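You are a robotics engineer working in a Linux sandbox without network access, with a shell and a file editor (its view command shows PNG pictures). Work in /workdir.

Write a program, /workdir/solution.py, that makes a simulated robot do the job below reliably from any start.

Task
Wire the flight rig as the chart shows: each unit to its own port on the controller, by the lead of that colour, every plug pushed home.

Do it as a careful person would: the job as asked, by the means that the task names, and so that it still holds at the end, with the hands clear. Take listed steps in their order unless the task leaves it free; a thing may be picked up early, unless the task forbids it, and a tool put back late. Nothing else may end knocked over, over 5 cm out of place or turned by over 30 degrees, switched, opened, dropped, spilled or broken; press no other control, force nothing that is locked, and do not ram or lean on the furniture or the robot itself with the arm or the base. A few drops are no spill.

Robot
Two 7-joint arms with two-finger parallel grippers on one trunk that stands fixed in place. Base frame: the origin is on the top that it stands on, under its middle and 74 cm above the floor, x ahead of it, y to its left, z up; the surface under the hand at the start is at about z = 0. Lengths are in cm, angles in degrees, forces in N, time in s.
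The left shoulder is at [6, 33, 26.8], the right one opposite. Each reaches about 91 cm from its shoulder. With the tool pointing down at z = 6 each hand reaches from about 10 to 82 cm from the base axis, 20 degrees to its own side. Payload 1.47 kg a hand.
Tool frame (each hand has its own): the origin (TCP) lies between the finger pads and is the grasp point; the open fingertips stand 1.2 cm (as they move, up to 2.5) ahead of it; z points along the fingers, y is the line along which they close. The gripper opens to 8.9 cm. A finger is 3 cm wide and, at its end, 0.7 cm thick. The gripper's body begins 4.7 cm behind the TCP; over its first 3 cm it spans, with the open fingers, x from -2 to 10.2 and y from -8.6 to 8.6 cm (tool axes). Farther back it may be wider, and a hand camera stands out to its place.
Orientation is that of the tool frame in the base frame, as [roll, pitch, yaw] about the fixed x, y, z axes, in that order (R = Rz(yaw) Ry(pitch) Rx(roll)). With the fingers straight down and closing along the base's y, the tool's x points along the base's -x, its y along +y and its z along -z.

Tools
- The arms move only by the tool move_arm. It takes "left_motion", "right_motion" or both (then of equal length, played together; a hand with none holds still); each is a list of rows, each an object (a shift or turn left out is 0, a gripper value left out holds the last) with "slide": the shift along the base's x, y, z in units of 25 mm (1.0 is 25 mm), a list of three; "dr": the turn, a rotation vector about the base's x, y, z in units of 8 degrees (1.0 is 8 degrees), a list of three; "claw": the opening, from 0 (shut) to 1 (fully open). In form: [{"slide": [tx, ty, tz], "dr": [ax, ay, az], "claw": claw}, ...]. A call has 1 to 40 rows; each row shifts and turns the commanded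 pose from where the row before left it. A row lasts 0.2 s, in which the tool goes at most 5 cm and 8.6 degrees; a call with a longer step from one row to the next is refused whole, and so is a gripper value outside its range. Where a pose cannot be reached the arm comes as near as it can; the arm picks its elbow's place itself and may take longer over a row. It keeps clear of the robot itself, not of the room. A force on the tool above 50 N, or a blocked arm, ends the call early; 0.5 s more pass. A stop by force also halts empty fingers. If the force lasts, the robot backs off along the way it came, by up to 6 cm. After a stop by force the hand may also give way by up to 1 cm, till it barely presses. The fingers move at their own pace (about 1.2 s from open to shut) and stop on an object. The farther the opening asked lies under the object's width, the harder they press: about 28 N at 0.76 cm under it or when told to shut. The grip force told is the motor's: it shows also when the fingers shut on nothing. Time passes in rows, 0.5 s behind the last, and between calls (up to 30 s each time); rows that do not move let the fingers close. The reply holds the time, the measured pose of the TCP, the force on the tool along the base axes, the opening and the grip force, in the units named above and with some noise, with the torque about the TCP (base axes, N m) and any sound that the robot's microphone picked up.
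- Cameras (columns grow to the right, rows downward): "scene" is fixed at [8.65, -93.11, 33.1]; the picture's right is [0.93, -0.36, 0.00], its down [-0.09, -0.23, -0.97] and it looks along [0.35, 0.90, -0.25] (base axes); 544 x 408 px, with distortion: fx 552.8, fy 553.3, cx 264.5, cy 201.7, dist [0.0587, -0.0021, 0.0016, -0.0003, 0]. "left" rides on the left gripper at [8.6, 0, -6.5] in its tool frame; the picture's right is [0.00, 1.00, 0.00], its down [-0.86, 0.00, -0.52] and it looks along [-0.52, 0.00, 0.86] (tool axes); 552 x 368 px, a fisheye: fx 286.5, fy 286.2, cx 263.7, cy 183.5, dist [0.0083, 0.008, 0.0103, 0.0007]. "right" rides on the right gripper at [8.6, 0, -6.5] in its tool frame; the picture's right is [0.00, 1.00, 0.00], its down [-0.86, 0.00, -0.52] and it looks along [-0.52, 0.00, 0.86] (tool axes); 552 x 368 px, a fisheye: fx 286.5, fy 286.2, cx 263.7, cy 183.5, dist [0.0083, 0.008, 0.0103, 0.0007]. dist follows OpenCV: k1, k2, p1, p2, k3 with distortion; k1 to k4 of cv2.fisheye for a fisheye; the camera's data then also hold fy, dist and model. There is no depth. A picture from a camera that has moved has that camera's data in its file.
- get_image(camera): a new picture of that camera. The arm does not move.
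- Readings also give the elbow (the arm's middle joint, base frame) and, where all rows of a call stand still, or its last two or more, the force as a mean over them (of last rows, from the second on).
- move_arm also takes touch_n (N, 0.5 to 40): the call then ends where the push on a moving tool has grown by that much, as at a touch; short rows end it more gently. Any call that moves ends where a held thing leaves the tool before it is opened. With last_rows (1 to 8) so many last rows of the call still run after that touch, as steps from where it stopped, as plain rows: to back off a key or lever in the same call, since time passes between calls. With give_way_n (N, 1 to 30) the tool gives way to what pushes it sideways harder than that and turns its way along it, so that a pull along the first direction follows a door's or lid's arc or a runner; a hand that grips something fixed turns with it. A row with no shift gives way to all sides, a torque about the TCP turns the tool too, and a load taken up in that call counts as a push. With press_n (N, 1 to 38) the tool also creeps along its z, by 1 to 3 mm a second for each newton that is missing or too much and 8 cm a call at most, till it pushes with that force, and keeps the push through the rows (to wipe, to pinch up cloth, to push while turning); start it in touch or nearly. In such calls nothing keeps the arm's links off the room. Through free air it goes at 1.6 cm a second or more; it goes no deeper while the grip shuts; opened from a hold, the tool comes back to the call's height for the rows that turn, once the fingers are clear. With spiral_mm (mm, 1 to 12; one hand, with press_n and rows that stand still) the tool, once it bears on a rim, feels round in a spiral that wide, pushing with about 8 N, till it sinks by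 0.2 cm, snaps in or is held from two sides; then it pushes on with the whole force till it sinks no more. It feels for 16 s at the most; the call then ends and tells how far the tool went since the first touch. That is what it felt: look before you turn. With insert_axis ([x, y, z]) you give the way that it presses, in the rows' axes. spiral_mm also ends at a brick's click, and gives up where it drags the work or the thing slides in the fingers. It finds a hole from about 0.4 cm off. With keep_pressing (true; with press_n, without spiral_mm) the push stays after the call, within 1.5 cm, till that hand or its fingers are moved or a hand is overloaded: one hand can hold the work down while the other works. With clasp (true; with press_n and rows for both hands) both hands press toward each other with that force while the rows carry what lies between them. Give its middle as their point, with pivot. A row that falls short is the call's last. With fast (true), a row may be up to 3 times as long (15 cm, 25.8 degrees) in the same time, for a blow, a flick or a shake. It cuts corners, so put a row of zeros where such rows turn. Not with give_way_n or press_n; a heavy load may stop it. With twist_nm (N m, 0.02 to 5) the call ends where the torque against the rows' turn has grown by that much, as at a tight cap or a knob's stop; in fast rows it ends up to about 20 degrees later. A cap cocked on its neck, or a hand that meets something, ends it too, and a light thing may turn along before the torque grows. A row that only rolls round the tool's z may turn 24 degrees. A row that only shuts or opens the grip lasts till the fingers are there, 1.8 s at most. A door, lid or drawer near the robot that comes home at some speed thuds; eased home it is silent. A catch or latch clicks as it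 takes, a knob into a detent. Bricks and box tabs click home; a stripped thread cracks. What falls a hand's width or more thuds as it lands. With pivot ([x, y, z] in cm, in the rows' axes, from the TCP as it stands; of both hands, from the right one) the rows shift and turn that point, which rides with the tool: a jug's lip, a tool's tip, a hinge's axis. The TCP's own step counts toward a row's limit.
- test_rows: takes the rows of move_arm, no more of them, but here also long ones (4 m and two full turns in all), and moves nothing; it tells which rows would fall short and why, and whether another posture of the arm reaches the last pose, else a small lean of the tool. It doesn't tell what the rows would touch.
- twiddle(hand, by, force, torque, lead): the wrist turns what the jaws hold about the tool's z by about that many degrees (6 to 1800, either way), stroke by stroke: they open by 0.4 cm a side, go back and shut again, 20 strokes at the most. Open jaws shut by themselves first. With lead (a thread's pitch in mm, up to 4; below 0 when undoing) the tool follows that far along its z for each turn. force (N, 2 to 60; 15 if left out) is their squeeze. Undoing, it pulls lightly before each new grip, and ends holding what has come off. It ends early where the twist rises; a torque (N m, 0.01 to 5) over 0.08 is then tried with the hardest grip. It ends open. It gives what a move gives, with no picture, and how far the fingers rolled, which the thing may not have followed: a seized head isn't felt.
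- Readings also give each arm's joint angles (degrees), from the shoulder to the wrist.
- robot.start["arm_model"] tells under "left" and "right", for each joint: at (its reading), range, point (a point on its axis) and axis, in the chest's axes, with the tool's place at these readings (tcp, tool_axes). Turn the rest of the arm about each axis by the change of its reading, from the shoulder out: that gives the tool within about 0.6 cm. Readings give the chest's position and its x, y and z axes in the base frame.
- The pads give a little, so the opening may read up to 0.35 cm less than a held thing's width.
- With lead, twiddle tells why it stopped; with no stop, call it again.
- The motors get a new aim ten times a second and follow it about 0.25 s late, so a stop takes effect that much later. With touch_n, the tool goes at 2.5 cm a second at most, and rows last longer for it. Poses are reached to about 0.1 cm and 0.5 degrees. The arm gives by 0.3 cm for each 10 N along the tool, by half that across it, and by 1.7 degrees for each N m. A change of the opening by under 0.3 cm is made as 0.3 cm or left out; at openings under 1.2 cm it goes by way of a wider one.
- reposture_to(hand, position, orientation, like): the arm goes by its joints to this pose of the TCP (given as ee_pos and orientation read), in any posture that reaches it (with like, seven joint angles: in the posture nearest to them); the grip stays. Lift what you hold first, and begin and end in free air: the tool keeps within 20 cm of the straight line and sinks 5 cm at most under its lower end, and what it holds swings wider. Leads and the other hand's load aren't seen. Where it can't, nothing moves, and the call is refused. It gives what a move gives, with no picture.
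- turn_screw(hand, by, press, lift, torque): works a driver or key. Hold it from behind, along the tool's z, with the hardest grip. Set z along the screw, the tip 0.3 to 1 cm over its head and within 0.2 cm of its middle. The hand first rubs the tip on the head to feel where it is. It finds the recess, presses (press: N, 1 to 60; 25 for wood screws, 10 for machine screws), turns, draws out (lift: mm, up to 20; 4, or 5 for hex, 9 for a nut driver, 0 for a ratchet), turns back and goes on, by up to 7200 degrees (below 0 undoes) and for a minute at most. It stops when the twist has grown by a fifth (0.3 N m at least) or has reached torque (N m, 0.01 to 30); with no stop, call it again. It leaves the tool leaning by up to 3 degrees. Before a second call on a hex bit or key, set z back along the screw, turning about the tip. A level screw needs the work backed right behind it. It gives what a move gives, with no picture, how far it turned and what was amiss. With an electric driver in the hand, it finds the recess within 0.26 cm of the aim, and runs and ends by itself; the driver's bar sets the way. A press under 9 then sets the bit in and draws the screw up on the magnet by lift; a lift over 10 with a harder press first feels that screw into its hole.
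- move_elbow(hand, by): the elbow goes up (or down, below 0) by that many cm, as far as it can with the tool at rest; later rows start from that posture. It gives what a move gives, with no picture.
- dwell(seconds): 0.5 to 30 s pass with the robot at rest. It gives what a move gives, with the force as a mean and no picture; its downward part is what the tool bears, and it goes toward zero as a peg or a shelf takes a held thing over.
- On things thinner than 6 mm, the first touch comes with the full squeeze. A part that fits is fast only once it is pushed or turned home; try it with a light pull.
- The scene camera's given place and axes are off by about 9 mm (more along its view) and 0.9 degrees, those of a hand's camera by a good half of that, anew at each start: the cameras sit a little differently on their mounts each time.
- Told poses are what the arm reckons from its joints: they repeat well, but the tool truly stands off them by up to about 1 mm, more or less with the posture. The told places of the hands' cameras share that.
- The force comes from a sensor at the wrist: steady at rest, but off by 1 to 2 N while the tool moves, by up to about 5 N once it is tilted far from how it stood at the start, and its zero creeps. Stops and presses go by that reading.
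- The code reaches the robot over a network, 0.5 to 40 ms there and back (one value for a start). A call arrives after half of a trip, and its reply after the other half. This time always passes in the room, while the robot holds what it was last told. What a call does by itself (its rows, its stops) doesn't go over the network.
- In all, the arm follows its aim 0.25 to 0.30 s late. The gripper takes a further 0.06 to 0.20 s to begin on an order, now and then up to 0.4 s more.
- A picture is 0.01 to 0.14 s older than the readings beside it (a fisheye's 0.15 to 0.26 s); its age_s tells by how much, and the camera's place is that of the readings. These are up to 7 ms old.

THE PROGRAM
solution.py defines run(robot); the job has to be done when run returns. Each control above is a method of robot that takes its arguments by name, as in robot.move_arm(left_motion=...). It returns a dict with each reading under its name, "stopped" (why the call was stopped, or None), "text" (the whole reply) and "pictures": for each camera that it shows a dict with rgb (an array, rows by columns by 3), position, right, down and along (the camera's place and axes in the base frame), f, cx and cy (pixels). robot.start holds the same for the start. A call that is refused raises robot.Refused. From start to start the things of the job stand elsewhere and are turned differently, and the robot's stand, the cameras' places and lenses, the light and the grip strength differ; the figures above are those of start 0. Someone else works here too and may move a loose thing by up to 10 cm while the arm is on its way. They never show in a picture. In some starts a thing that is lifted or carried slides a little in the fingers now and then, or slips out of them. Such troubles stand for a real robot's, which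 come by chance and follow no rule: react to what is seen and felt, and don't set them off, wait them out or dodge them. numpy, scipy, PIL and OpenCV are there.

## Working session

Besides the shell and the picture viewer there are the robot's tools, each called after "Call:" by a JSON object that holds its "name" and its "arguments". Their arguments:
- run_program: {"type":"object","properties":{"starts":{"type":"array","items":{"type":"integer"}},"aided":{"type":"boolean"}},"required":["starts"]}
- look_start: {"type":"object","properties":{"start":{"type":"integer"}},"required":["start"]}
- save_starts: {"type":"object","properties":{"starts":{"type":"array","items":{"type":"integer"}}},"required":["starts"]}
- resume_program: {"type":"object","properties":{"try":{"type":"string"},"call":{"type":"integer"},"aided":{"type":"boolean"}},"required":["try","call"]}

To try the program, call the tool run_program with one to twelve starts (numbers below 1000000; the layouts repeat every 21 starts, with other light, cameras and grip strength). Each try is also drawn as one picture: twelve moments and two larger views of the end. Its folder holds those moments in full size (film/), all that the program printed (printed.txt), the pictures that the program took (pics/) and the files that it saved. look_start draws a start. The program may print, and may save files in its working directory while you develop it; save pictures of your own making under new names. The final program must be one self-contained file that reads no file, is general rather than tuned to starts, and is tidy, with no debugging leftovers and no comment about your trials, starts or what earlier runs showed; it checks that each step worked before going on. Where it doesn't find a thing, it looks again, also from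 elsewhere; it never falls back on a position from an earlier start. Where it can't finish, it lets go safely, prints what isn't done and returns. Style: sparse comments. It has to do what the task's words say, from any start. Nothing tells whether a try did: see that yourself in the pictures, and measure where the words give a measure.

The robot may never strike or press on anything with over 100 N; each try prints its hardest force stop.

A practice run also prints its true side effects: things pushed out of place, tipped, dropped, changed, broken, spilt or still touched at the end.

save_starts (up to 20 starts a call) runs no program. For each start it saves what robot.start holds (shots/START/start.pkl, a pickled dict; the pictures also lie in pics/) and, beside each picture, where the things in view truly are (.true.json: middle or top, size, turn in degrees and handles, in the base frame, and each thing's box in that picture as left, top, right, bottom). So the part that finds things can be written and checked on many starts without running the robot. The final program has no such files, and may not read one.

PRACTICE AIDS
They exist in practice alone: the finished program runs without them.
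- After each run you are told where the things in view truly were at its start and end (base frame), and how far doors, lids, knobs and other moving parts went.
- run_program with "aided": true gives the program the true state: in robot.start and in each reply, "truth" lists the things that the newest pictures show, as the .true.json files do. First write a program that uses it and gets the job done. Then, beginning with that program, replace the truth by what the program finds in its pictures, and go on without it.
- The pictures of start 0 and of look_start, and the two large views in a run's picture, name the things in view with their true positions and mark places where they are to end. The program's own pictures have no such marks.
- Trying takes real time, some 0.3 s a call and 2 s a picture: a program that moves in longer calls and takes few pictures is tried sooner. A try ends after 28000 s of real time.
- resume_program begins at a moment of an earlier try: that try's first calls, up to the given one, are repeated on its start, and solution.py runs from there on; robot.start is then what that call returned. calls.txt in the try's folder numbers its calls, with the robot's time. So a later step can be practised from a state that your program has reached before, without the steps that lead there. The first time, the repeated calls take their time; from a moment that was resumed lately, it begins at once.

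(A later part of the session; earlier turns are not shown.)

```bash
cd /workdir; cat src/g_job.py
```

```text
class Job:
    def __init__(self, robot):
        readings = dict(robot.start)
        self.hands = [Hand(robot, name, readings) for name in ("left", "right")]
        self.rig, self.colours, self.kinds = None, [], {}
        self.home = set()
        self.loose = []
        self.setbacks, self.misses, self.freed = Counter(), Counter(), None
        self.laid_aside = set()
        self.refused = robot.Refused

    def use(self, y):
        """The hand for work at this y, with the other one out of its way."""
        hand, other = self.hands if y > 0 else self.hands[::-1]
        other.park()
        return hand

    def seated(self, index):
        colour = self.colours[SOCKETS[index].row]
        return Plug(colour, self.kinds[colour], self.rig.sockets[index], self.rig.axes)

    def open_sockets(self, colour):
        return [i for i, socket in enumerate(SOCKETS) if self.colours[socket.row] == colour and i not in self.home]

    def measure_rig(self):
        """Finds the row of sockets, from more places if need be."""
        views = []
        for x, y, z, yaw in ((32, 14, 17, 0), (27, 24, 20, -10), (36, 6, 16, 10), (24, 10, 22, 0)):
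            for hand in self.hands:
                views.append((hand.name, self.use(hand.side).look_from([x, hand.side * y, z], tool(hand.side * yaw, 22))))
            self.rig = find_rig([view for _, view in views])
            if self.rig is not None and self.calibrate(views):
                return
            for hand in self.hands:
                hand.mount[:] = 0
        raise Setback("the sockets don't show")

    def calibrate(self, views):
        """Looks at the sockets closely and corrects the rig and both cameras' mounts by them; whether the views agree."""
        views = list(views)
        for hand in self.hands[::-1]:
            middle = 7.0 if hand.side > 0 else -15.0
            for yaw, tilt, roll, offset, elevation in ((0, 25, 0, 10, 29), (30, 22, 0, 0, 42), (0, 22, 22, -4, 42),
                                                       (-30, 22, 0, 0, 42), (0, 22, -22, 4, 42), (0, 25, 0, -8, 29),
                                                       (0, 0, 0, -4, 42), (0, 0, 0, 8, 42)):
                axes = tool(self.rig.yaw + yaw, tilt, roll)
                target = self.rig.place(0, middle + hand.side * offset, SOCKET_HEIGHT)
                camera = target - 18 * frame(self.rig.yaw + yaw, -elevation)[:, 0]
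                views.append((hand.name, self.use(hand.side).look_from(camera - axes @ CAMERA_AT, axes)))
        for reach in (1.8, 0.8, 0.4):
            sightings = sight_sockets(self.rig, views, reach)
            if any(sum(name == hand.name for name, *_ in sightings) < 4 for hand in self.hands):
                return False
            self.rig, misses = adjust(self.rig, {hand.name: hand.mount for hand in self.hands}, sightings)
        trace("rig", self.rig.middle, self.rig.yaw, self.rig.offsets, np.median(misses), len(misses))
        return np.median(misses) < 1.5

    def read_chart(self):
        for depth, offset, height, tilt in ((-12, 1, 22, 38), (-10, -10, 21, 46), (-10, 9, 21, 46), (-17, -20, 25, 38),
                                            (-17, 20, 25, 38), (-8, -3, 20, 52)):
            axes, at = tool(self.rig.yaw, tilt), self.rig.place(depth, offset, height)
            self.colours = chart_colours(self.use(at[1]).look_from(at - axes @ CAMERA_AT, axes), self.rig)
            trace("chart", self.colours)
            if self.colours:
                self.kinds = {self.colours[socket.row]: socket.kind for socket in SOCKETS}
                return
        raise Setback("the chart can't be read")

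    def note(self, view):
        """Takes the loose plugs in a view into the list, in place of older sightings."""
        kinds = {colour: kind for colour, kind in self.kinds.items() if self.open_sockets(colour)}
        at = view.pose()[0]
        seen = [plug for plug in spot_plugs(view, self.rig, kinds, [self.seated(i) for i in self.home])
                if np.linalg.norm((plug.middle - at)[:2]) < 1.2 * at[2]]
        older = [old for old in self.loose
                 if all(new.colour != old.colour or np.linalg.norm(new.middle - old.middle) > 2.0 for new in seen)]
        self.loose = [plug for colour in kinds
                      for plug in [p for p in seen + older if p.colour == colour][:len(self.open_sockets(colour))]]

    def locate(self, near):
        """Looks over the table, first near this place, till every loose plug is accounted for."""
        def spread(depth, offsets):
            return sorted((self.rig.place(depth, offset, 19.0) for offset in offsets), key=lambda p: abs(p[1] - near[1]))

        for at in spread(-8, (33, 11, -11, -33)) + spread(-17, (22, 0, -22, -48)) + spread(-4, (42, 0, -48)):
            if len(self.loose) + len(self.home) == len(SOCKETS):
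                break
            self.note(self.use(at[1]).look_from(at, tool(self.rig.yaw, -8)))

    def moves(self):
        moves = []
        for colour in self.colours:
            sockets = self.open_sockets(colour)
            plugs = sorted((p for p in self.loose if p.colour == colour), key=lambda p: -p.middle @ self.rig.left)
            if len(plugs) == 1:
                sockets = [min(sockets, key=lambda i: np.linalg.norm(self.rig.sockets[i] - plugs[0].at))]
            for plug, index in zip(plugs, sockets):
                moves.append(Move(plug, index, self.seated(index), next((p for p in plugs if p is not plug), None)))
        return moves

    def choose(self):
        """The next move; where its plug is only to be laid aside, also the rating of places and the wanted shift."""
        moves = self.moves()
        outlook = Outlook(moves, [self.seated(index) for index in self.home])
        order = outlook.order([0.5 * self.setbacks[move.index] - 2.5 * (move.index == self.freed) for move in moves])
        trace("order", [SOCKETS[moves[n].index].name for n in order],
              np.array([outlook.trouble(moves[n].plug, order[:k]) for k, n in enumerate(order)]))
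        snaring = [n for n, move in enumerate(moves) if move.mate is not None and move.mate.snared]
        for candidates, wanted in ((snaring, -12 * self.rig.ahead), (outlook.endangered(order), np.zeros(3))):
            for n in candidates:
                if moves[n].index not in self.laid_aside:
                    self.laid_aside.add(moves[n].index)
                    return moves[n], (outlook.hazard(order, n), wanted)
        return moves[order[0]], None

    def survey(self, hand, rough, wide):
        """Looks at a plug from four sides; if wide, also further back along its lead."""
        depth, offset, _ = self.rig.local(rough.middle)
        far = min(max(depth - 13, self.rig.local([NEAREST - 1, rough.middle[1], 0])[0]), -15.0)
        near = min(max(depth - 3, far + 8), -7.5)
        stands = [(far, 8, depth), (far, -8, depth), (near, -5, depth), (near, 4, depth)]
        views = []
        for back, side, target in wide * [(far - 3, -9, far), (far + 4, 0, far), (far - 3, 9, far)] + stands:
            axes = tool(self.rig.yaw, np.clip(np.degrees(np.arctan2(target - back, 19.5)) - 33, -22, 0))
            views.append(hand.look_from(self.rig.place(back, min(offset + side, 48), 20.0) - axes @ CAMERA_AT, axes))
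        self.loose.remove(rough)
        self.note(views[-1])
        sides = views[-len(stands):]
        close = [p for p in self.loose if p.colour == rough.colour and np.linalg.norm(p.middle - rough.middle) < 4.0]
        start = min(close, key=lambda p: np.linalg.norm(p.middle - rough.middle), default=rough)
        plug, overlap = fit_plug(sides, start, [1, 1, 0.5, 0 if rough.kind.round else 15, 8, 15], (1.0, 0.5, 0.3))
        trace("survey", plug.colour, plug.middle, plug.yaw, plug.pitch, plug.axes[2, 1] * 57, overlap, plug=plug)
        if overlap < 0.6:
            raise Setback("the %s plug isn't where it was" % rough.colour)
        if abs(plug.middle[2] - plug.kind.height / 2) < 0.25 and abs(plug.pitch) < 5:
            plug = fit_plug(sides, plug.flat(), [1, 1, 0, 0, 0, 10], (0.3,))[0]
        fits = [fit_plug(sides, other, [1, 1, 0.3, 0, 5, 10]) for other in self.loose
                if other is not start and np.linalg.norm(other.middle - plug.middle) < 13]
        others = [other for other, overlap in fits if overlap > 0.6]
        centre, reach = (plug.middle - 8 * heading(plug.yaw), 18.0) if wide else (plug.middle, 13.0)
        cords = locate_cords(views, self.rig, [plug, *others, *map(self.seated, self.home)], centre, reach)
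        own = cords[plug.colour]
        course = follow_cord(plug, own, 24.0 if wide else 12.0)
        line = np.concatenate([plug.at - np.outer([BODY, BODY + RELIEF / 2], plug.ahead), course])
        cords[plug.colour] = own[(np.linalg.norm((own[:, None] - line) * [1, 1, 0.5], axis=-1) > 0.65).all(axis=1)]
        solids = [self.rig.edges(), *(self.seated(i).stub() for i in self.home), *(other.bulk() for other in others)]
        scene = Scene(plug, course, np.concatenate(list(cords.values())), np.concatenate(solids))
        trace("cloud", None, cloud=scene)
        return scene

    def hover(self, hand, plug, grip):
        """Goes over a grip and returns the plug as it shows from there."""
        if not hand.travel(level(grip.at, HOVER_HEIGHT), tool(grip.yaw), opening=max(grip.opening, 2.3)):
            raise Setback("the %s plug is out of reach" % plug.colour)
        seen, overlap = fit_plug([hand.look()], plug, [0.5, 0.5, 0, 0, 0, 5])
        trace("hover", seen.middle - plug.middle, seen.yaw - plug.yaw, overlap, plug=seen)
        if overlap < 0.6 or np.linalg.norm(seen.middle - plug.middle) > 0.8:
            raise Setback("the %s plug has moved" % plug.colour)
        return seen

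    def take(self, hand, plug, entry, grip):
        """Grasps a plug by its body; returns it in the tool's frame."""
        seen, direct = self.hover(hand, plug, grip), entry is grip
        grip = grip.following(plug, seen)
        hand.enter(grip if direct else entry.following(plug, seen), grip)
        if not direct:
            pushed, overlap = fit_plug([hand.look()], seen, [1.5, 0.3, 0, 0, 0, 5], (1.5, 0.7, 0.3))
            trace("slid", pushed.middle - seen.middle, pushed.yaw - seen.yaw, overlap, plug=pushed)
            if overlap < 0.55 or np.linalg.norm(pushed.middle - seen.middle) > 0.7:
                hand.reach(level(entry.at, hand.at[2]), speed=2.0, touch_n=4)
                raise Setback("the %s plug was pushed away" % plug.colour)
            seen = pushed
        hand.set_fingers(0.0)
        trace("grip", hand.read("width"), hand.read("grip_force"), hand.at - grip.at)
        if not plug.kind.round and abs(hand.read("width") - plug.kind.height) < 0.1:
            self.roll_over(hand)
            raise Setback("the %s plug lay on its side" % plug.colour)
        if abs(hand.read("width") - plug.kind.width) > 0.16:
            raise Setback("the fingers didn't close on the %s plug alone" % plug.colour)
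        held = seen.within(hand.at, hand.axes)
        return Plug(plug.colour, plug.kind, held.at * [1, 0, 1], TOOL_DOWN @ frame(0, seen.pitch))

    def still_held(self, hand, held):
        """Whether the camera sees a plug where it was taken in the fingers."""
        expected = held.carried(hand.at, hand.axes)
        seen, overlap = fit_plug([hand.look()], expected, [0.6, 0.2, 0, 0, 0, 2], (0.9, 0.5, 0.3))
        trace("held", seen.middle - expected.middle, overlap, plug=expected)
        return overlap > 0.65 and abs((seen.middle - expected.middle) @ expected.ahead) < 0.45

    def aim(self, held, index, gap):
        """The tool's pose that holds a plug square to its socket, with this gap before the face."""
        axes = self.rig.axes @ held.axes.T
        return self.rig.sockets[index] - gap * self.rig.ahead - axes @ held.at, axes

    def gap(self, hand, held, index):
        return (self.rig.sockets[index] - held.carried(hand.at, hand.axes).at) @ self.rig.ahead

    def carry(self, hand, at, axes, height=CARRY_HEIGHT):
        """Takes a held plug over the other leads, keeping in front of the rig, and stops if its cord pulls."""
        depth, offset, _ = self.rig.local(hand.at)
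        stops = [(level(hand.at, height), None)]
        if depth > -4.0:
            stops.append((self.rig.place(-5.0, offset, height), None))
        for place, turned in stops + [(level(at, height), axes)]:
            hand.go(place, turned, speed=2.5, within=1.0, touch_n=6)
        hand.go(at, axes, speed=2.5, within=0.3, touch_n=5)

    def push(self, hand, held, index):
        """Pushes a plug in, giving way sideways; whether it snapped home."""
        axes = self.aim(held, index, 0.0)[1]
        zero, start, felt_round = hand.read("contact_force"), hand.at, False
        for _ in range(40):
            force = self.rig.axes.T @ (hand.read("contact_force") - zero)
            drift = np.linalg.norm(self.rig.axes.T[1:] @ (hand.at - start))
            gap = self.gap(hand, held, index)
            trace("push", gap, force, hand.at - start, hand.heard("snap"))
            if hand.heard("snap", "click") and gap < 0.6:
                return True
            if -force[0] > 14 and gap > 0.55 and not felt_round:
                hand.play(-0.2 * self.rig.ahead)
                hand.play(rows=1, still=11, press_n=10, insert_axis=self.rig.ahead.tolist(), spiral_mm=5)
                trace("spiral", hand.readings["stopped"])
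                start, felt_round = hand.at, True
                continue
            if -force[0] > (16 if gap > 0.55 else 32) or drift > 0.45 or gap < -0.7:
                break
            shift = [0.22 if -force[0] < 3 else 0.12, *np.clip(0.025 * force[1:], -0.15, 0.15)]
            hand.play(self.rig.axes @ shift, 0.7 * hand.turn_to(axes))
        return False

    def stands_out(self, view, index):
        """How far a plug stands out of its socket; None where it doesn't show there."""
        plug, overlap = fit_plug([view], self.seated(index), [0.7, 0.15, 0, 0, 0, 2])
        trace("seat", SOCKETS[index].name, self.rig.local(plug.at)[0], overlap, plug=plug)
        return -self.rig.local(plug.at)[0] if overlap > 0.6 else None

    def insert(self, hand, held, index):
        """Takes a held plug to its socket and pushes it home; else lays it down again."""
        origin, tip = (hand.at, hand.axes), held.kind.tip
        try:
            self.carry(hand, *self.aim(held, index, tip + 1.2))
            if not self.still_held(hand, held):
                raise Setback("the %s plug has slipped" % held.colour)
            hand.go(*self.aim(held, index, tip + 0.35), speed=2.0, within=0.04, touch_n=5)
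            if not self.push(hand, held, index):
                out = tip + 0.8 - self.gap(hand, held, index)
                hand.play(-0.25 * self.rig.ahead)
                if hand.reach(hand.at - out * self.rig.ahead, speed=1.5, touch_n=14):
                    raise Setback("the %s plug didn't go into %s" % (held.colour, SOCKETS[index].name))
        except Setback:
            if hand.read("width") > 0.15:
                self.lay_down(hand, *origin)
            raise
        hand.let_go(back=1.0)
        self.home.add(index)
        self.confirm(index, hand.look())

    def lay_down(self, hand, at, axes, height=CARRY_HEIGHT):
        at = at - max(self.rig.local(at)[0] + 6.0, 0.0) * self.rig.ahead
        try:
            self.carry(hand, at + 0.2 * UP, axes, height)
        except Setback:
            hand.reach(level(hand.at, at[2] + 0.2), speed=2.5, touch_n=4)

    def roll_over(self, hand):
        """Leans the hand over, low above the table, so that the plug in it will fall onto its broad face."""
        origin = hand.at, hand.axes
        at = hand.at - max(self.rig.local(hand.at)[0] + 11.0, 0.0) * self.rig.ahead
        try:
            self.carry(hand, level(at, 3.1), tool(self.rig.yaw, 0, -58 * hand.side))
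        except Setback:
            self.lay_down(hand, *origin)

    def confirm(self, index, view):
        """Checks by sight that a plug is home, and pushes it again if it stands out."""
        hand, plug = self.use(self.rig.sockets[index][1]), self.seated(index)
        out = self.stands_out(view, index)
        for side in (-5, 5):
            if out is None or out > SEATED_WITHIN:
                view = hand.look_from(self.rig.place(-9, self.rig.offsets[index] + side, 16), tool(self.rig.yaw))
                again = self.stands_out(view, index)
                out = out if again is None else again
        if out is not None and out <= SEATED_WITHIN:
            return True
        if out is not None and out < plug.kind.tip + 0.2:
            grip = body_grip(plug.moved([-out, 0, 0, 0, 0, 0]), GRIP_BACK + 0.3)
            held = self.take(hand, plug.moved([-out, 0, 0, 0, 0, 0]), grip, grip)
            self.push(hand, held, index)
            hand.let_go(back=1.0)
            return False
        self.home.discard(index)
        raise Setback("the %s plug isn't in %s" % (plug.colour, SOCKETS[index].name))

    def tug(self, hand, scene, least):
        """Draws a plug by its lead to where it can be grasped."""
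        anchors = [plug.stub()[-1] for plug in map(self.seated, self.home) if plug.colour == scene.plug.colour]
        entry, grip, shift = plan_tug(scene, anchors, least)
        trace("tug", entry, grip, shift)
        if not hand.travel(level(entry.at, HOVER_HEIGHT), tool(grip.yaw), opening=entry.opening):
            raise Setback("the %s lead is out of reach" % scene.plug.colour)
        hand.enter(entry, grip)
        hand.set_fingers(0.0)
        trace("tug width", hand.read("width"))
        if hand.read("width") < 0.12:
            raise Setback("the fingers missed the %s lead" % scene.plug.colour)
        if hand.reach(hand.at + 0.5 * UP, speed=2.0, touch_n=5):
            hand.reach(hand.at + shift, speed=2.5, touch_n=3)
        hand.let_go()

    def attempt(self, move, aside):
        """One go at a plug: into its socket, to a safer place, or out from under what hinders the grasp."""
        index = move.index
        hand = self.use(move.plug.middle[1] + (0.0 if aside else self.rig.sockets[index][1]))
        self.freed = None
        try:
            scene = self.survey(hand, move.plug, wide=self.setbacks[index] > 1)
            plug = scene.plug
            way = None if self.misses[index] > 1 or abs(plug.pitch) > 15 else plan_grasp(scene)
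            trace("plan", SOCKETS[index].name, *(way or [None]), way and withdrawal(scene, *way), "ASIDE" if aside else "")
            if way is None:
                if not aside:
                    self.misses[index] = 0
                    self.setbacks[index] += 1
                    self.tug(hand, scene, min(2.0 + self.setbacks[index], 6.0))
                    self.freed = index
                return
            self.misses[index] += not aside
            spot = plan_spot(scene, self.rig, *aside) if aside else None
            held = self.take(hand, plug, *way)
            back = withdrawal(scene, *way)
            if back:
                hand.reach(hand.at - back * heading(plug.yaw) + 0.1 * UP, speed=2.0, touch_n=3)
            if aside:
                trace("aside", spot.at - plug.at)
                axes = spot.axes @ held.axes.T
                self.lay_down(hand, spot.at - axes @ held.at, axes, CARRY_HEIGHT + 0.4 * np.linalg.norm(aside[1]))
                hand.let_go()
            else:
                self.insert(hand, held, index)
        except (Setback, self.refused) as setback:
            trace("setback", setback)
            self.setbacks[index] += 1
            hand.let_go()
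        finally:
            self.loose = [plug for plug in self.loose if plug.colour != move.plug.colour]

    def inspect(self):
        """Looks over all plugs that were pushed home; whether they all still are."""
        fine = True
        for hand in self.hands:
            hand.heard_pop = False
        for group in ((0, 1), (2, 3, 4), (5, 6, 7), (8, 9)):
            at = self.rig.place(-5, self.rig.offsets[list(group)].mean(), 14)
            view = self.use(at[1]).look_from(at, tool(self.rig.yaw))
            for index in self.home.intersection(group):
                try:
                    fine &= self.confirm(index, view)
                except (Setback, self.refused) as setback:
                    trace("setback", setback)
                    self.use(self.rig.sockets[index][1]).let_go()
                    fine = False
        return fine

    def work(self):
        for hand in self.hands:
            hand.park()
        self.measure_rig()
        self.read_chart()
        near, fruitless = self.rig.sockets[0], 0
        for _ in range(MOST_ROUNDS):
            if any(hand.heard_pop for hand in self.hands):
                self.inspect()
            self.locate(near)
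            if self.loose:
                move, aside = self.choose()
                self.attempt(move, aside)
                near = move.plug.middle
            elif self.inspect():
                fruitless += 1
                if len(self.home) == len(SOCKETS) or fruitless > 2:
                    return
        self.inspect()


def run(robot):
    job = Job(robot)
    try:
        job.work()
    except (Setback, robot.Refused) as setback:
        print("Stopped: %s" % setback)
    for hand in job.hands:
        hand.let_go()
        hand.park()
    left_open = [socket.name for index, socket in enumerate(SOCKETS) if index not in job.home]
    print("Not wired: " + ", ".join(left_open) if left_open else "All ten plugs are home.")
```

```bash
cd /workdir; cat src/c_rig.py src/d_plug.py
```

```text
class Rig:
    """The row of sockets: its middle, the way the plugs go in, and each socket's offset along the row."""

    def __init__(self, middle, yaw, offsets=None):
        self.middle, self.yaw = np.array(middle, float), float(yaw)
        self.offsets = np.array([s.offset for s in SOCKETS]) if offsets is None else np.array(offsets)
        self.axes = frame(self.yaw)
        self.ahead, self.left = self.axes[:, 0], self.axes[:, 1]
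        self.sockets = self.middle + self.offsets[:, None] * self.left

    def local(self, points):
        """Depth behind the faces, offset along the row, and height above the table."""
        return (np.asarray(points) - self.middle * [1, 1, 0]) @ self.axes

    def place(self, depth, offset, height):
        return self.middle * [1, 1, 0] + self.axes @ [depth, offset, height]

    def holds(self, points, margin=0.0):
        """Whether points lie in the board or in the row of units on it."""
        depth, offset, height = np.moveaxis(self.local(points), -1, 0)
        along = (offset > self.offsets[-1] - BOARD_END - margin) & (offset < self.offsets[0] + BOARD_END + margin)
        return along & np.where(height < BOARD_TOP + margin, depth > -BOARD_LIP - margin,
                                (depth > -margin) & (height < UNIT_TOP + margin))

    def hides(self, view):
        """The pixels that show the rig, or what stands behind it, rather than the table."""
        rows, cols = view.rgb.shape[:2]
        pixels = np.mgrid[1:cols:3, 1:rows:3].T
        table, at = view.on_level(pixels, 0.0), view.pose()[0]
        hidden = self.local(table)[..., 0] > 11
        for z in np.arange(0.6, UNIT_TOP, 0.55):
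            hidden |= self.holds(table + (at - table) * z / at[2])
        return np.kron(hidden, np.ones((3, 3), bool))[:rows, :cols]

    def edges(self):
        """Points along the top edges of the board and of the units."""
        right, left = self.offsets[-1] - BOARD_END, self.offsets[0] + BOARD_END
        points = []
        for front, height in ((-BOARD_LIP, BOARD_TOP), (0.0, UNIT_TOP), (2.0, 2 * UNIT_TOP)):
            points += [(front, offset, height) for offset in np.arange(right, left, 0.4)]
            points += [(depth, end, height) for depth in np.arange(front, 12, 0.4) for end in (right, left)]
        return self.place(0, 0, 0) + np.array(points) @ self.axes.T


def dark_spots(view, points, step):
    """Dark patches that stand alone on an even ground, in the plane sampled by points: (pixel, width, height)."""
    value, seen = view.sample(view.rgb.max(axis=2).astype(np.float32), points)
    value = cv2.GaussianBlur(value, (0, 0), 0.04 / step)
    size = 2 * int(0.65 / step) + 1
    ground = cv2.morphologyEx(value, cv2.MORPH_CLOSE, np.ones((size, size), np.uint8))
    labels, _ = ndimage.label(value < 0.7 * ground)
    near, far, spots = int(round(0.2 / step)), int(round(0.42 / step)), []
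    for n, (rows, cols) in enumerate(ndimage.find_objects(labels), 1):
        r0, r1, c0, c1 = rows.start - far, rows.stop + far, cols.start - far, cols.stop + far
        width, height = (cols.stop - cols.start) * step, (rows.stop - rows.start) * step
        if min(r0, c0) < 0 or r1 > value.shape[0] or c1 > value.shape[1] or not seen[r0:r1, c0:c1].all():
            continue
        if not (0.2 < width < 2.2 and 0.2 < height < 1.6):
            continue
        patch, inside = value[r0:r1, c0:c1], labels[r0:r1, c0:c1] == n
        distance = ndimage.distance_transform_edt(~inside)
        ring = patch[(distance > near) & (distance <= far)]
        low, face = np.percentile(ring, [2, 50])
        dark = np.percentile(patch[inside], 30)
        if dark > 0.72 * face or face - low > 0.4 * (face - dark) or inside.sum() * step ** 2 < 0.6 * width * height:
            continue
        weight = np.clip(((face - patch) / (face - dark) - 0.25) / 0.4, 0, 1) * (distance <= near)
        where = np.indices(patch.shape).reshape(2, -1).T * step
        spread = np.sqrt(12 * np.diag(np.cov(where.T, aweights=weight.ravel())))
        centre = np.tensordot(weight, points[r0:r1, c0:c1], 2) / weight.sum()
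        spots.append((view.project(centre), spread[1], spread[0]))
    return spots


def size_error(kind, width, height):
    shrink = 0.87 if kind.round else 1.0
    return max(abs(np.log(width / (shrink * (kind.tip_width + 0.12)))),
               abs(np.log(height / (shrink * (kind.tip_height + 0.12)))))


def find_rig(views):
    """The rough place of the row of sockets, from their pattern; None where it doesn't show."""
    places, misfit = [], []
    for view in views:
        at, axes = view.pose()
        ahead = heading(bearing(axes[:, 2]))
        origin = at * [1, 1, 0] + 22 * ahead + SOCKET_HEIGHT * UP
        for pixel, width, height in dark_spots(view, grid(origin, np.cross(ahead, UP), -UP, 34, 9, 0.05), 0.05):
            place = view.on_level(pixel, SOCKET_HEIGHT)
            scale = (place - at) @ ahead / 22
            places.append(place)
            misfit.append([size_error(s.kind, width * scale, height * scale) for s in SOCKETS])
    if len(places) < 6:
        return None
    places, alike = np.array(places), np.exp(-(np.array(misfit) / 0.4) ** 2)
    offsets = np.array([s.offset for s in SOCKETS])
    best = (5.0, None)
    for yaw in np.arange(-30.0, 30.1, 1.0):
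        local = places @ frame(yaw)
        middles = local[:, None, :2] - offsets[None, :, None] * [0, 1]
        for guess in middles[alike > 0.3]:
            weight = alike * np.exp(-0.5 * (((middles - guess) / [1.0, 0.9]) ** 2).sum(-1))
            score = weight.max(axis=0).sum()
            if score > best[0]:
                middle = np.tensordot(weight, middles, 2) / weight.sum()
                best = (score, Rig(frame(yaw) @ [*middle, SOCKET_HEIGHT], yaw))
    return best[1]


def spot_socket(view, rig, index, reach):
    """The pixel of a socket's middle, if it shows within reach of where it is expected."""
    place, kind = rig.sockets[index], SOCKETS[index].kind
    sight = place - view.pose()[0]
    distance = np.linalg.norm(sight)
    if distance > 32 or sight @ rig.ahead < 0.42 * distance or not view.shows(view.project(place)):
        return None
    found = []
    for pixel, width, height in dark_spots(view, grid(place, -rig.left, -UP, 1.4 + reach, 1.2 + reach, 0.03), 0.03):
        ray = view.rays(pixel)
        miss = np.linalg.norm(ray * (sight @ rig.ahead) / (ray @ rig.ahead) - sight)
        if miss < reach and size_error(kind, width, height) < (0.45 if kind.round else 0.25):
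            found.append((miss, pixel))
    return min(found, key=lambda f: f[0])[1] if found else None


def adjust(rig, mounts, sightings):
    """Fits the rig and the cameras' mounts (changed in place) to sightings (hand, view, sockets, pixels).

    Returns the rig and the misses in pixels.
    """
    hands = list(mounts)
    rough = np.array([s.offset for s in SOCKETS])

    def unpack(x):
        return Rig(x[:3], x[3], x[4:14]), dict(zip(hands, x[14:].reshape(-1, 6)))

    def misses(x):
        row, mount = unpack(x)
        return np.concatenate([view.project(row.sockets[which], mount[hand]) - pixels
                               for hand, view, which, pixels in sightings])

    def cost(x):
        prior = [(x[4:14] - rough) / 0.5, (x[14:].reshape(-1, 6) / ([0.6] * 3 + [0.015] * 3)).ravel()]
        return np.concatenate([misses(x).ravel() / 0.7, *prior])

    start = np.concatenate([rig.middle, [rig.yaw], rig.offsets, *mounts.values()])
    x = least_squares(cost, start, loss="soft_l1", x_scale="jac").x
    rig, fitted = unpack(x)
    for hand in hands:
        mounts[hand][:] = fitted[hand]
    return rig, np.linalg.norm(misses(x), axis=1)


def sight_sockets(rig, views, reach):
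    sightings = []
    for hand, view in views:
        pixels = {i: spot_socket(view, rig, i, reach) for i in range(len(SOCKETS))}
        which = [i for i, pixel in pixels.items() if pixel is not None]
        if which:
            sightings.append((hand, view, which, np.array([pixels[i] for i in which])))
    return sightings


def chart_colours(view, rig):
    """The colours of the chart's lines from top to bottom; None unless they all show, evenly spaced."""
    step, window = 0.1, 8.0
    points = grid(rig.place(CHART_DEPTH, 0.0, 18.0), -rig.left, -UP, 32, 12, step)
    lengths = []
    for cover in view.cover.values():
        share, seen = view.sample(cover, points)
        lengths.append(window * ndimage.uniform_filter(share * seen, (3, int(window / step))))
    lengths = np.array(lengths)
    column = lengths[:, :, lengths.max(axis=1).min(axis=0).argmax()]
    lines = dict(zip(view.cover, column.argmax(axis=1) * step))
    spacing = np.diff(sorted(lines.values()))
    if column.max(axis=1).min() < 3.5 or spacing.min() < max(0.6 * spacing.max(), 1.5):
        return None
    return sorted(lines, key=lines.get)


def ring(x, radius, count=16):
    angle = np.arange(count) * 2 * np.pi / count
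    return np.stack([np.full(count, x), radius * np.cos(angle), radius * np.sin(angle)], -1)


class Plug:
    """A plug: the middle of its body's front face, and its axes ahead, left and up."""

    def __init__(self, colour, kind, at, axes):
        self.colour, self.kind, self.at, self.axes = colour, kind, np.array(at, float), axes
        self.ahead = axes[:, 0]
        self.middle = self.at - BODY / 2 * self.ahead
        self.yaw = bearing(self.ahead)
        self.pitch = np.degrees(np.arcsin(np.clip(self.ahead[2], -1, 1)))
        self.snared = False

    def moved(self, change):
        """Shifted along its own axes, and turned about its middle by roll, pitch and yaw."""
        axes = self.axes @ frame(*change[:2:-1])
        return Plug(self.colour, self.kind, self.middle + self.axes @ change[:3] + BODY / 2 * axes[:, 0], axes)

    def carried(self, at, axes):
        """Taken from the frame with this origin and these axes into the one they are given in."""
        return Plug(self.colour, self.kind, at + axes @ self.at, axes @ self.axes)

    def within(self, at, axes):
        return self.carried(-axes.T @ at, axes.T)

    def flat(self):
        """Laid flat on the table."""
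        return Plug(self.colour, self.kind, level(self.at, self.kind.height / 2), frame(self.yaw))

    def bulk(self):
        """Points on the plug's top, from its front to the end of the strain relief."""
        half = self.kind.width / 2
        points = [(x, y, self.kind.height / 2 - CORD_RADIUS) for x in np.linspace(-BODY, 0, 8) for y in (-half, 0, half)]
        return self.at + np.array(points + [(-BODY - RELIEF, 0, 0)]) @ self.axes.T

    def stub(self):
        """The same with the stiff start of the cord."""
        return np.concatenate([self.bulk(), self.at - np.outer(BODY + RELIEF + np.arange(0.5, 2.1, 0.5), self.ahead)])

    def parts(self):
        """The corners of the body, the strain relief and the start of the cord."""
        kind, neck = self.kind, -BODY - RELIEF
        if kind.round:
            body = np.concatenate([ring(0, kind.width / 2), ring(-BODY, kind.width / 2)])
        else:
            body = np.array([[x, y * kind.width / 2, z * kind.height / 2]
                             for x in (0, -BODY) for y in (-1, 1) for z in (-1, 1)])
        relief = np.concatenate([ring(-BODY, RELIEF_RADIUS, 8), ring(neck, RELIEF_RADIUS, 8)])
        cord = np.concatenate([ring(neck, CORD_RADIUS, 8), ring(neck - 1.2, CORD_RADIUS, 8)])
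        return [self.at + part @ self.axes.T for part in (body, relief, cord)]

    def inset(self, view, pixels):
        """How far pixels lie inside the plug's outline."""
        inset = -np.inf
        for part in self.parts():
            corners = view.project(part)
            corners = corners[cv2.convexHull(corners.astype(np.float32), returnPoints=False)[:, 0]]
            edges = np.roll(corners, -1, axis=0) - corners
            inward = edges[:, ::-1] * [-1, 1] / (np.linalg.norm(edges, axis=1, keepdims=True) + 1e-9)
            inset = np.maximum(inset, (inward @ pixels.T - (inward * corners).sum(axis=1)[:, None]).min(axis=0))
        return inset


def patch_round(view, plug, margin):
    """The pixels on and near a plug that nothing of another colour hides, and its colour's cover of them."""
    at = view.pose()[0]
    reach = margin * view.focal[0] / np.linalg.norm(plug.middle - at)
    corners = view.project(np.concatenate(plug.parts()))
    limit = np.array(view.rgb.shape[1::-1])
    (u0, v0), (u1, v1) = np.clip([corners.min(axis=0) - reach, corners.max(axis=0) + reach], 0, limit).astype(int)
    pixels = np.mgrid[u0:u1, v0:v1].reshape(2, -1).T
    if len(pixels):
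        neck, end = view.project(plug.at - np.outer([BODY + RELIEF, BODY + RELIEF + 0.8], plug.ahead))
        pixels = pixels[(plug.inset(view, pixels) > -reach) & ((pixels - end) @ (neck - end) > 0)]
    cover = {colour: share[pixels[:, 1], pixels[:, 0]] for colour, share in view.cover.items()}
    own = cover.pop(plug.colour)
    free = sum(cover.values()) < np.maximum(own, 0.3)
    return pixels[free].astype(float), own[free]


def fit_plug(views, plug, leeway, margins=(0.7, 0.3)):
    """Fits a plug's outline to its colour in the views; leeway is the spread of each part of Plug.moved.

    Returns the plug and the overlap of the two, from 0 to 1.
    """
    leeway = np.array(leeway, float)
    basis = np.diag(leeway)[:, leeway > 0]
    x = np.zeros(basis.shape[1])
    for margin in margins:
        patches = [(view, *patch_round(view, plug.moved(basis @ x), margin)) for view in views]
        patches = [patch for patch in patches if len(patch[1]) > 30]
        if not patches:
            return plug, 0.0
        seen = np.concatenate([cover for _, _, cover in patches])

        def drawn(x):
            guess = plug.moved(basis @ x)
            return np.concatenate([np.clip(0.5 + guess.inset(view, pixels) / 2.4, 0, 1) for view, pixels, _ in patches])

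        x = least_squares(lambda x: np.concatenate([drawn(x) - seen, 0.5 * x]), x,
                          jac=lambda x: slopes(drawn, x), max_nfev=14, xtol=1e-3, ftol=1e-4).x
    outline = drawn(x)
    return plug.moved(basis @ x), np.minimum(outline, seen).sum() / max(np.maximum(outline, seen).sum(), 1.0)


def slopes(drawn, x, step=0.01):
    here = drawn(x)
    return np.concatenate([np.stack([(drawn(x + step * e) - here) / step for e in np.eye(len(x))], -1),
                           0.5 * np.eye(len(x))])


def spot_plugs(view, rig, kinds, known=()):
    """The plugs of these colours that lie on the table in a view, other than the known ones."""
    step, at = 0.1, view.pose()[0]
    points = grid(np.array([at[0] + 8, at[1], 0.7]), np.array([0, 1.0, 0]), np.array([1.0, 0, 0]), 30, 22, step)
    shown, plugs = ~rig.hides(view), []
    coloured = view.sample(sum(view.cover.values()), points)[0] > 0.3
    for colour, kind in kinds.items():
        cover, seen = view.sample(view.cover[colour] * shown, points)
        own = ((cover > 0.5) & seen).astype(np.uint8)
        crossed = cv2.morphologyEx(own, cv2.MORPH_CLOSE, np.ones((9, 9), np.uint8)) & coloured
        thickness = cv2.distanceTransform(own | crossed, cv2.DIST_L2, 5) * step
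        labels, count = ndimage.label(thickness > 0.47)
        for n in range(1, count + 1):
            middle = np.average(points[labels == n], axis=0, weights=thickness[labels == n] - 0.45)
            middle[2] = kind.height / 2
            pixel = view.project(middle)
            if not view.shows(pixel, 14) or any(p.colour == colour and p.inset(view, pixel[None])[0] > -2 for p in known):
                continue
            plug, overlap = settle_plug(view, colour, kind, middle)
            if overlap > 0.62 and all(np.linalg.norm(plug.middle - other.middle) > 1.0 for other in plugs):
                plug.snared = snared(view, plug)
                plugs.append(plug)
    return plugs


def snared(view, plug):
    """Whether its own cord seems to lie across a plug."""
    left = plug.axes[:, 1]
    for side in (-1, 1):
        strip = grid(plug.middle + 0.3 * plug.ahead + side * (plug.kind.width / 2 + 0.9) * left, plug.ahead, left, 2.3, 0.3, 0.1)
        beside = plug.inset(view, view.project(strip).reshape(-1, 2)) < -3
        if (view.sample(view.cover[plug.colour], strip)[0].ravel() * beside).mean() < 0.04:
            return False
    return True


def settle_plug(view, colour, kind, middle):
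    """The best fit of a plug that lies flat about this place, whichever way it points."""
    guesses = [Plug(colour, kind, middle + BODY / 2 * heading(yaw), frame(yaw)) for yaw in range(0, 360, 15)]
    scores = []
    for guess in guesses:
        pixels, cover = patch_round(view, guess, 0.25)
        inside = guess.inset(view, pixels) > 0
        scores.append((cover * inside).sum() / max(np.maximum(cover, inside).sum(), 1.0))
    best = int(np.argmax(scores))
    fits = [fit_plug([view], guesses[n], [1, 1, 0, 0, 0, 20]) for n in (best, (best + 12) % 24)]
    return max(fits, key=lambda fit: fit[1])
```

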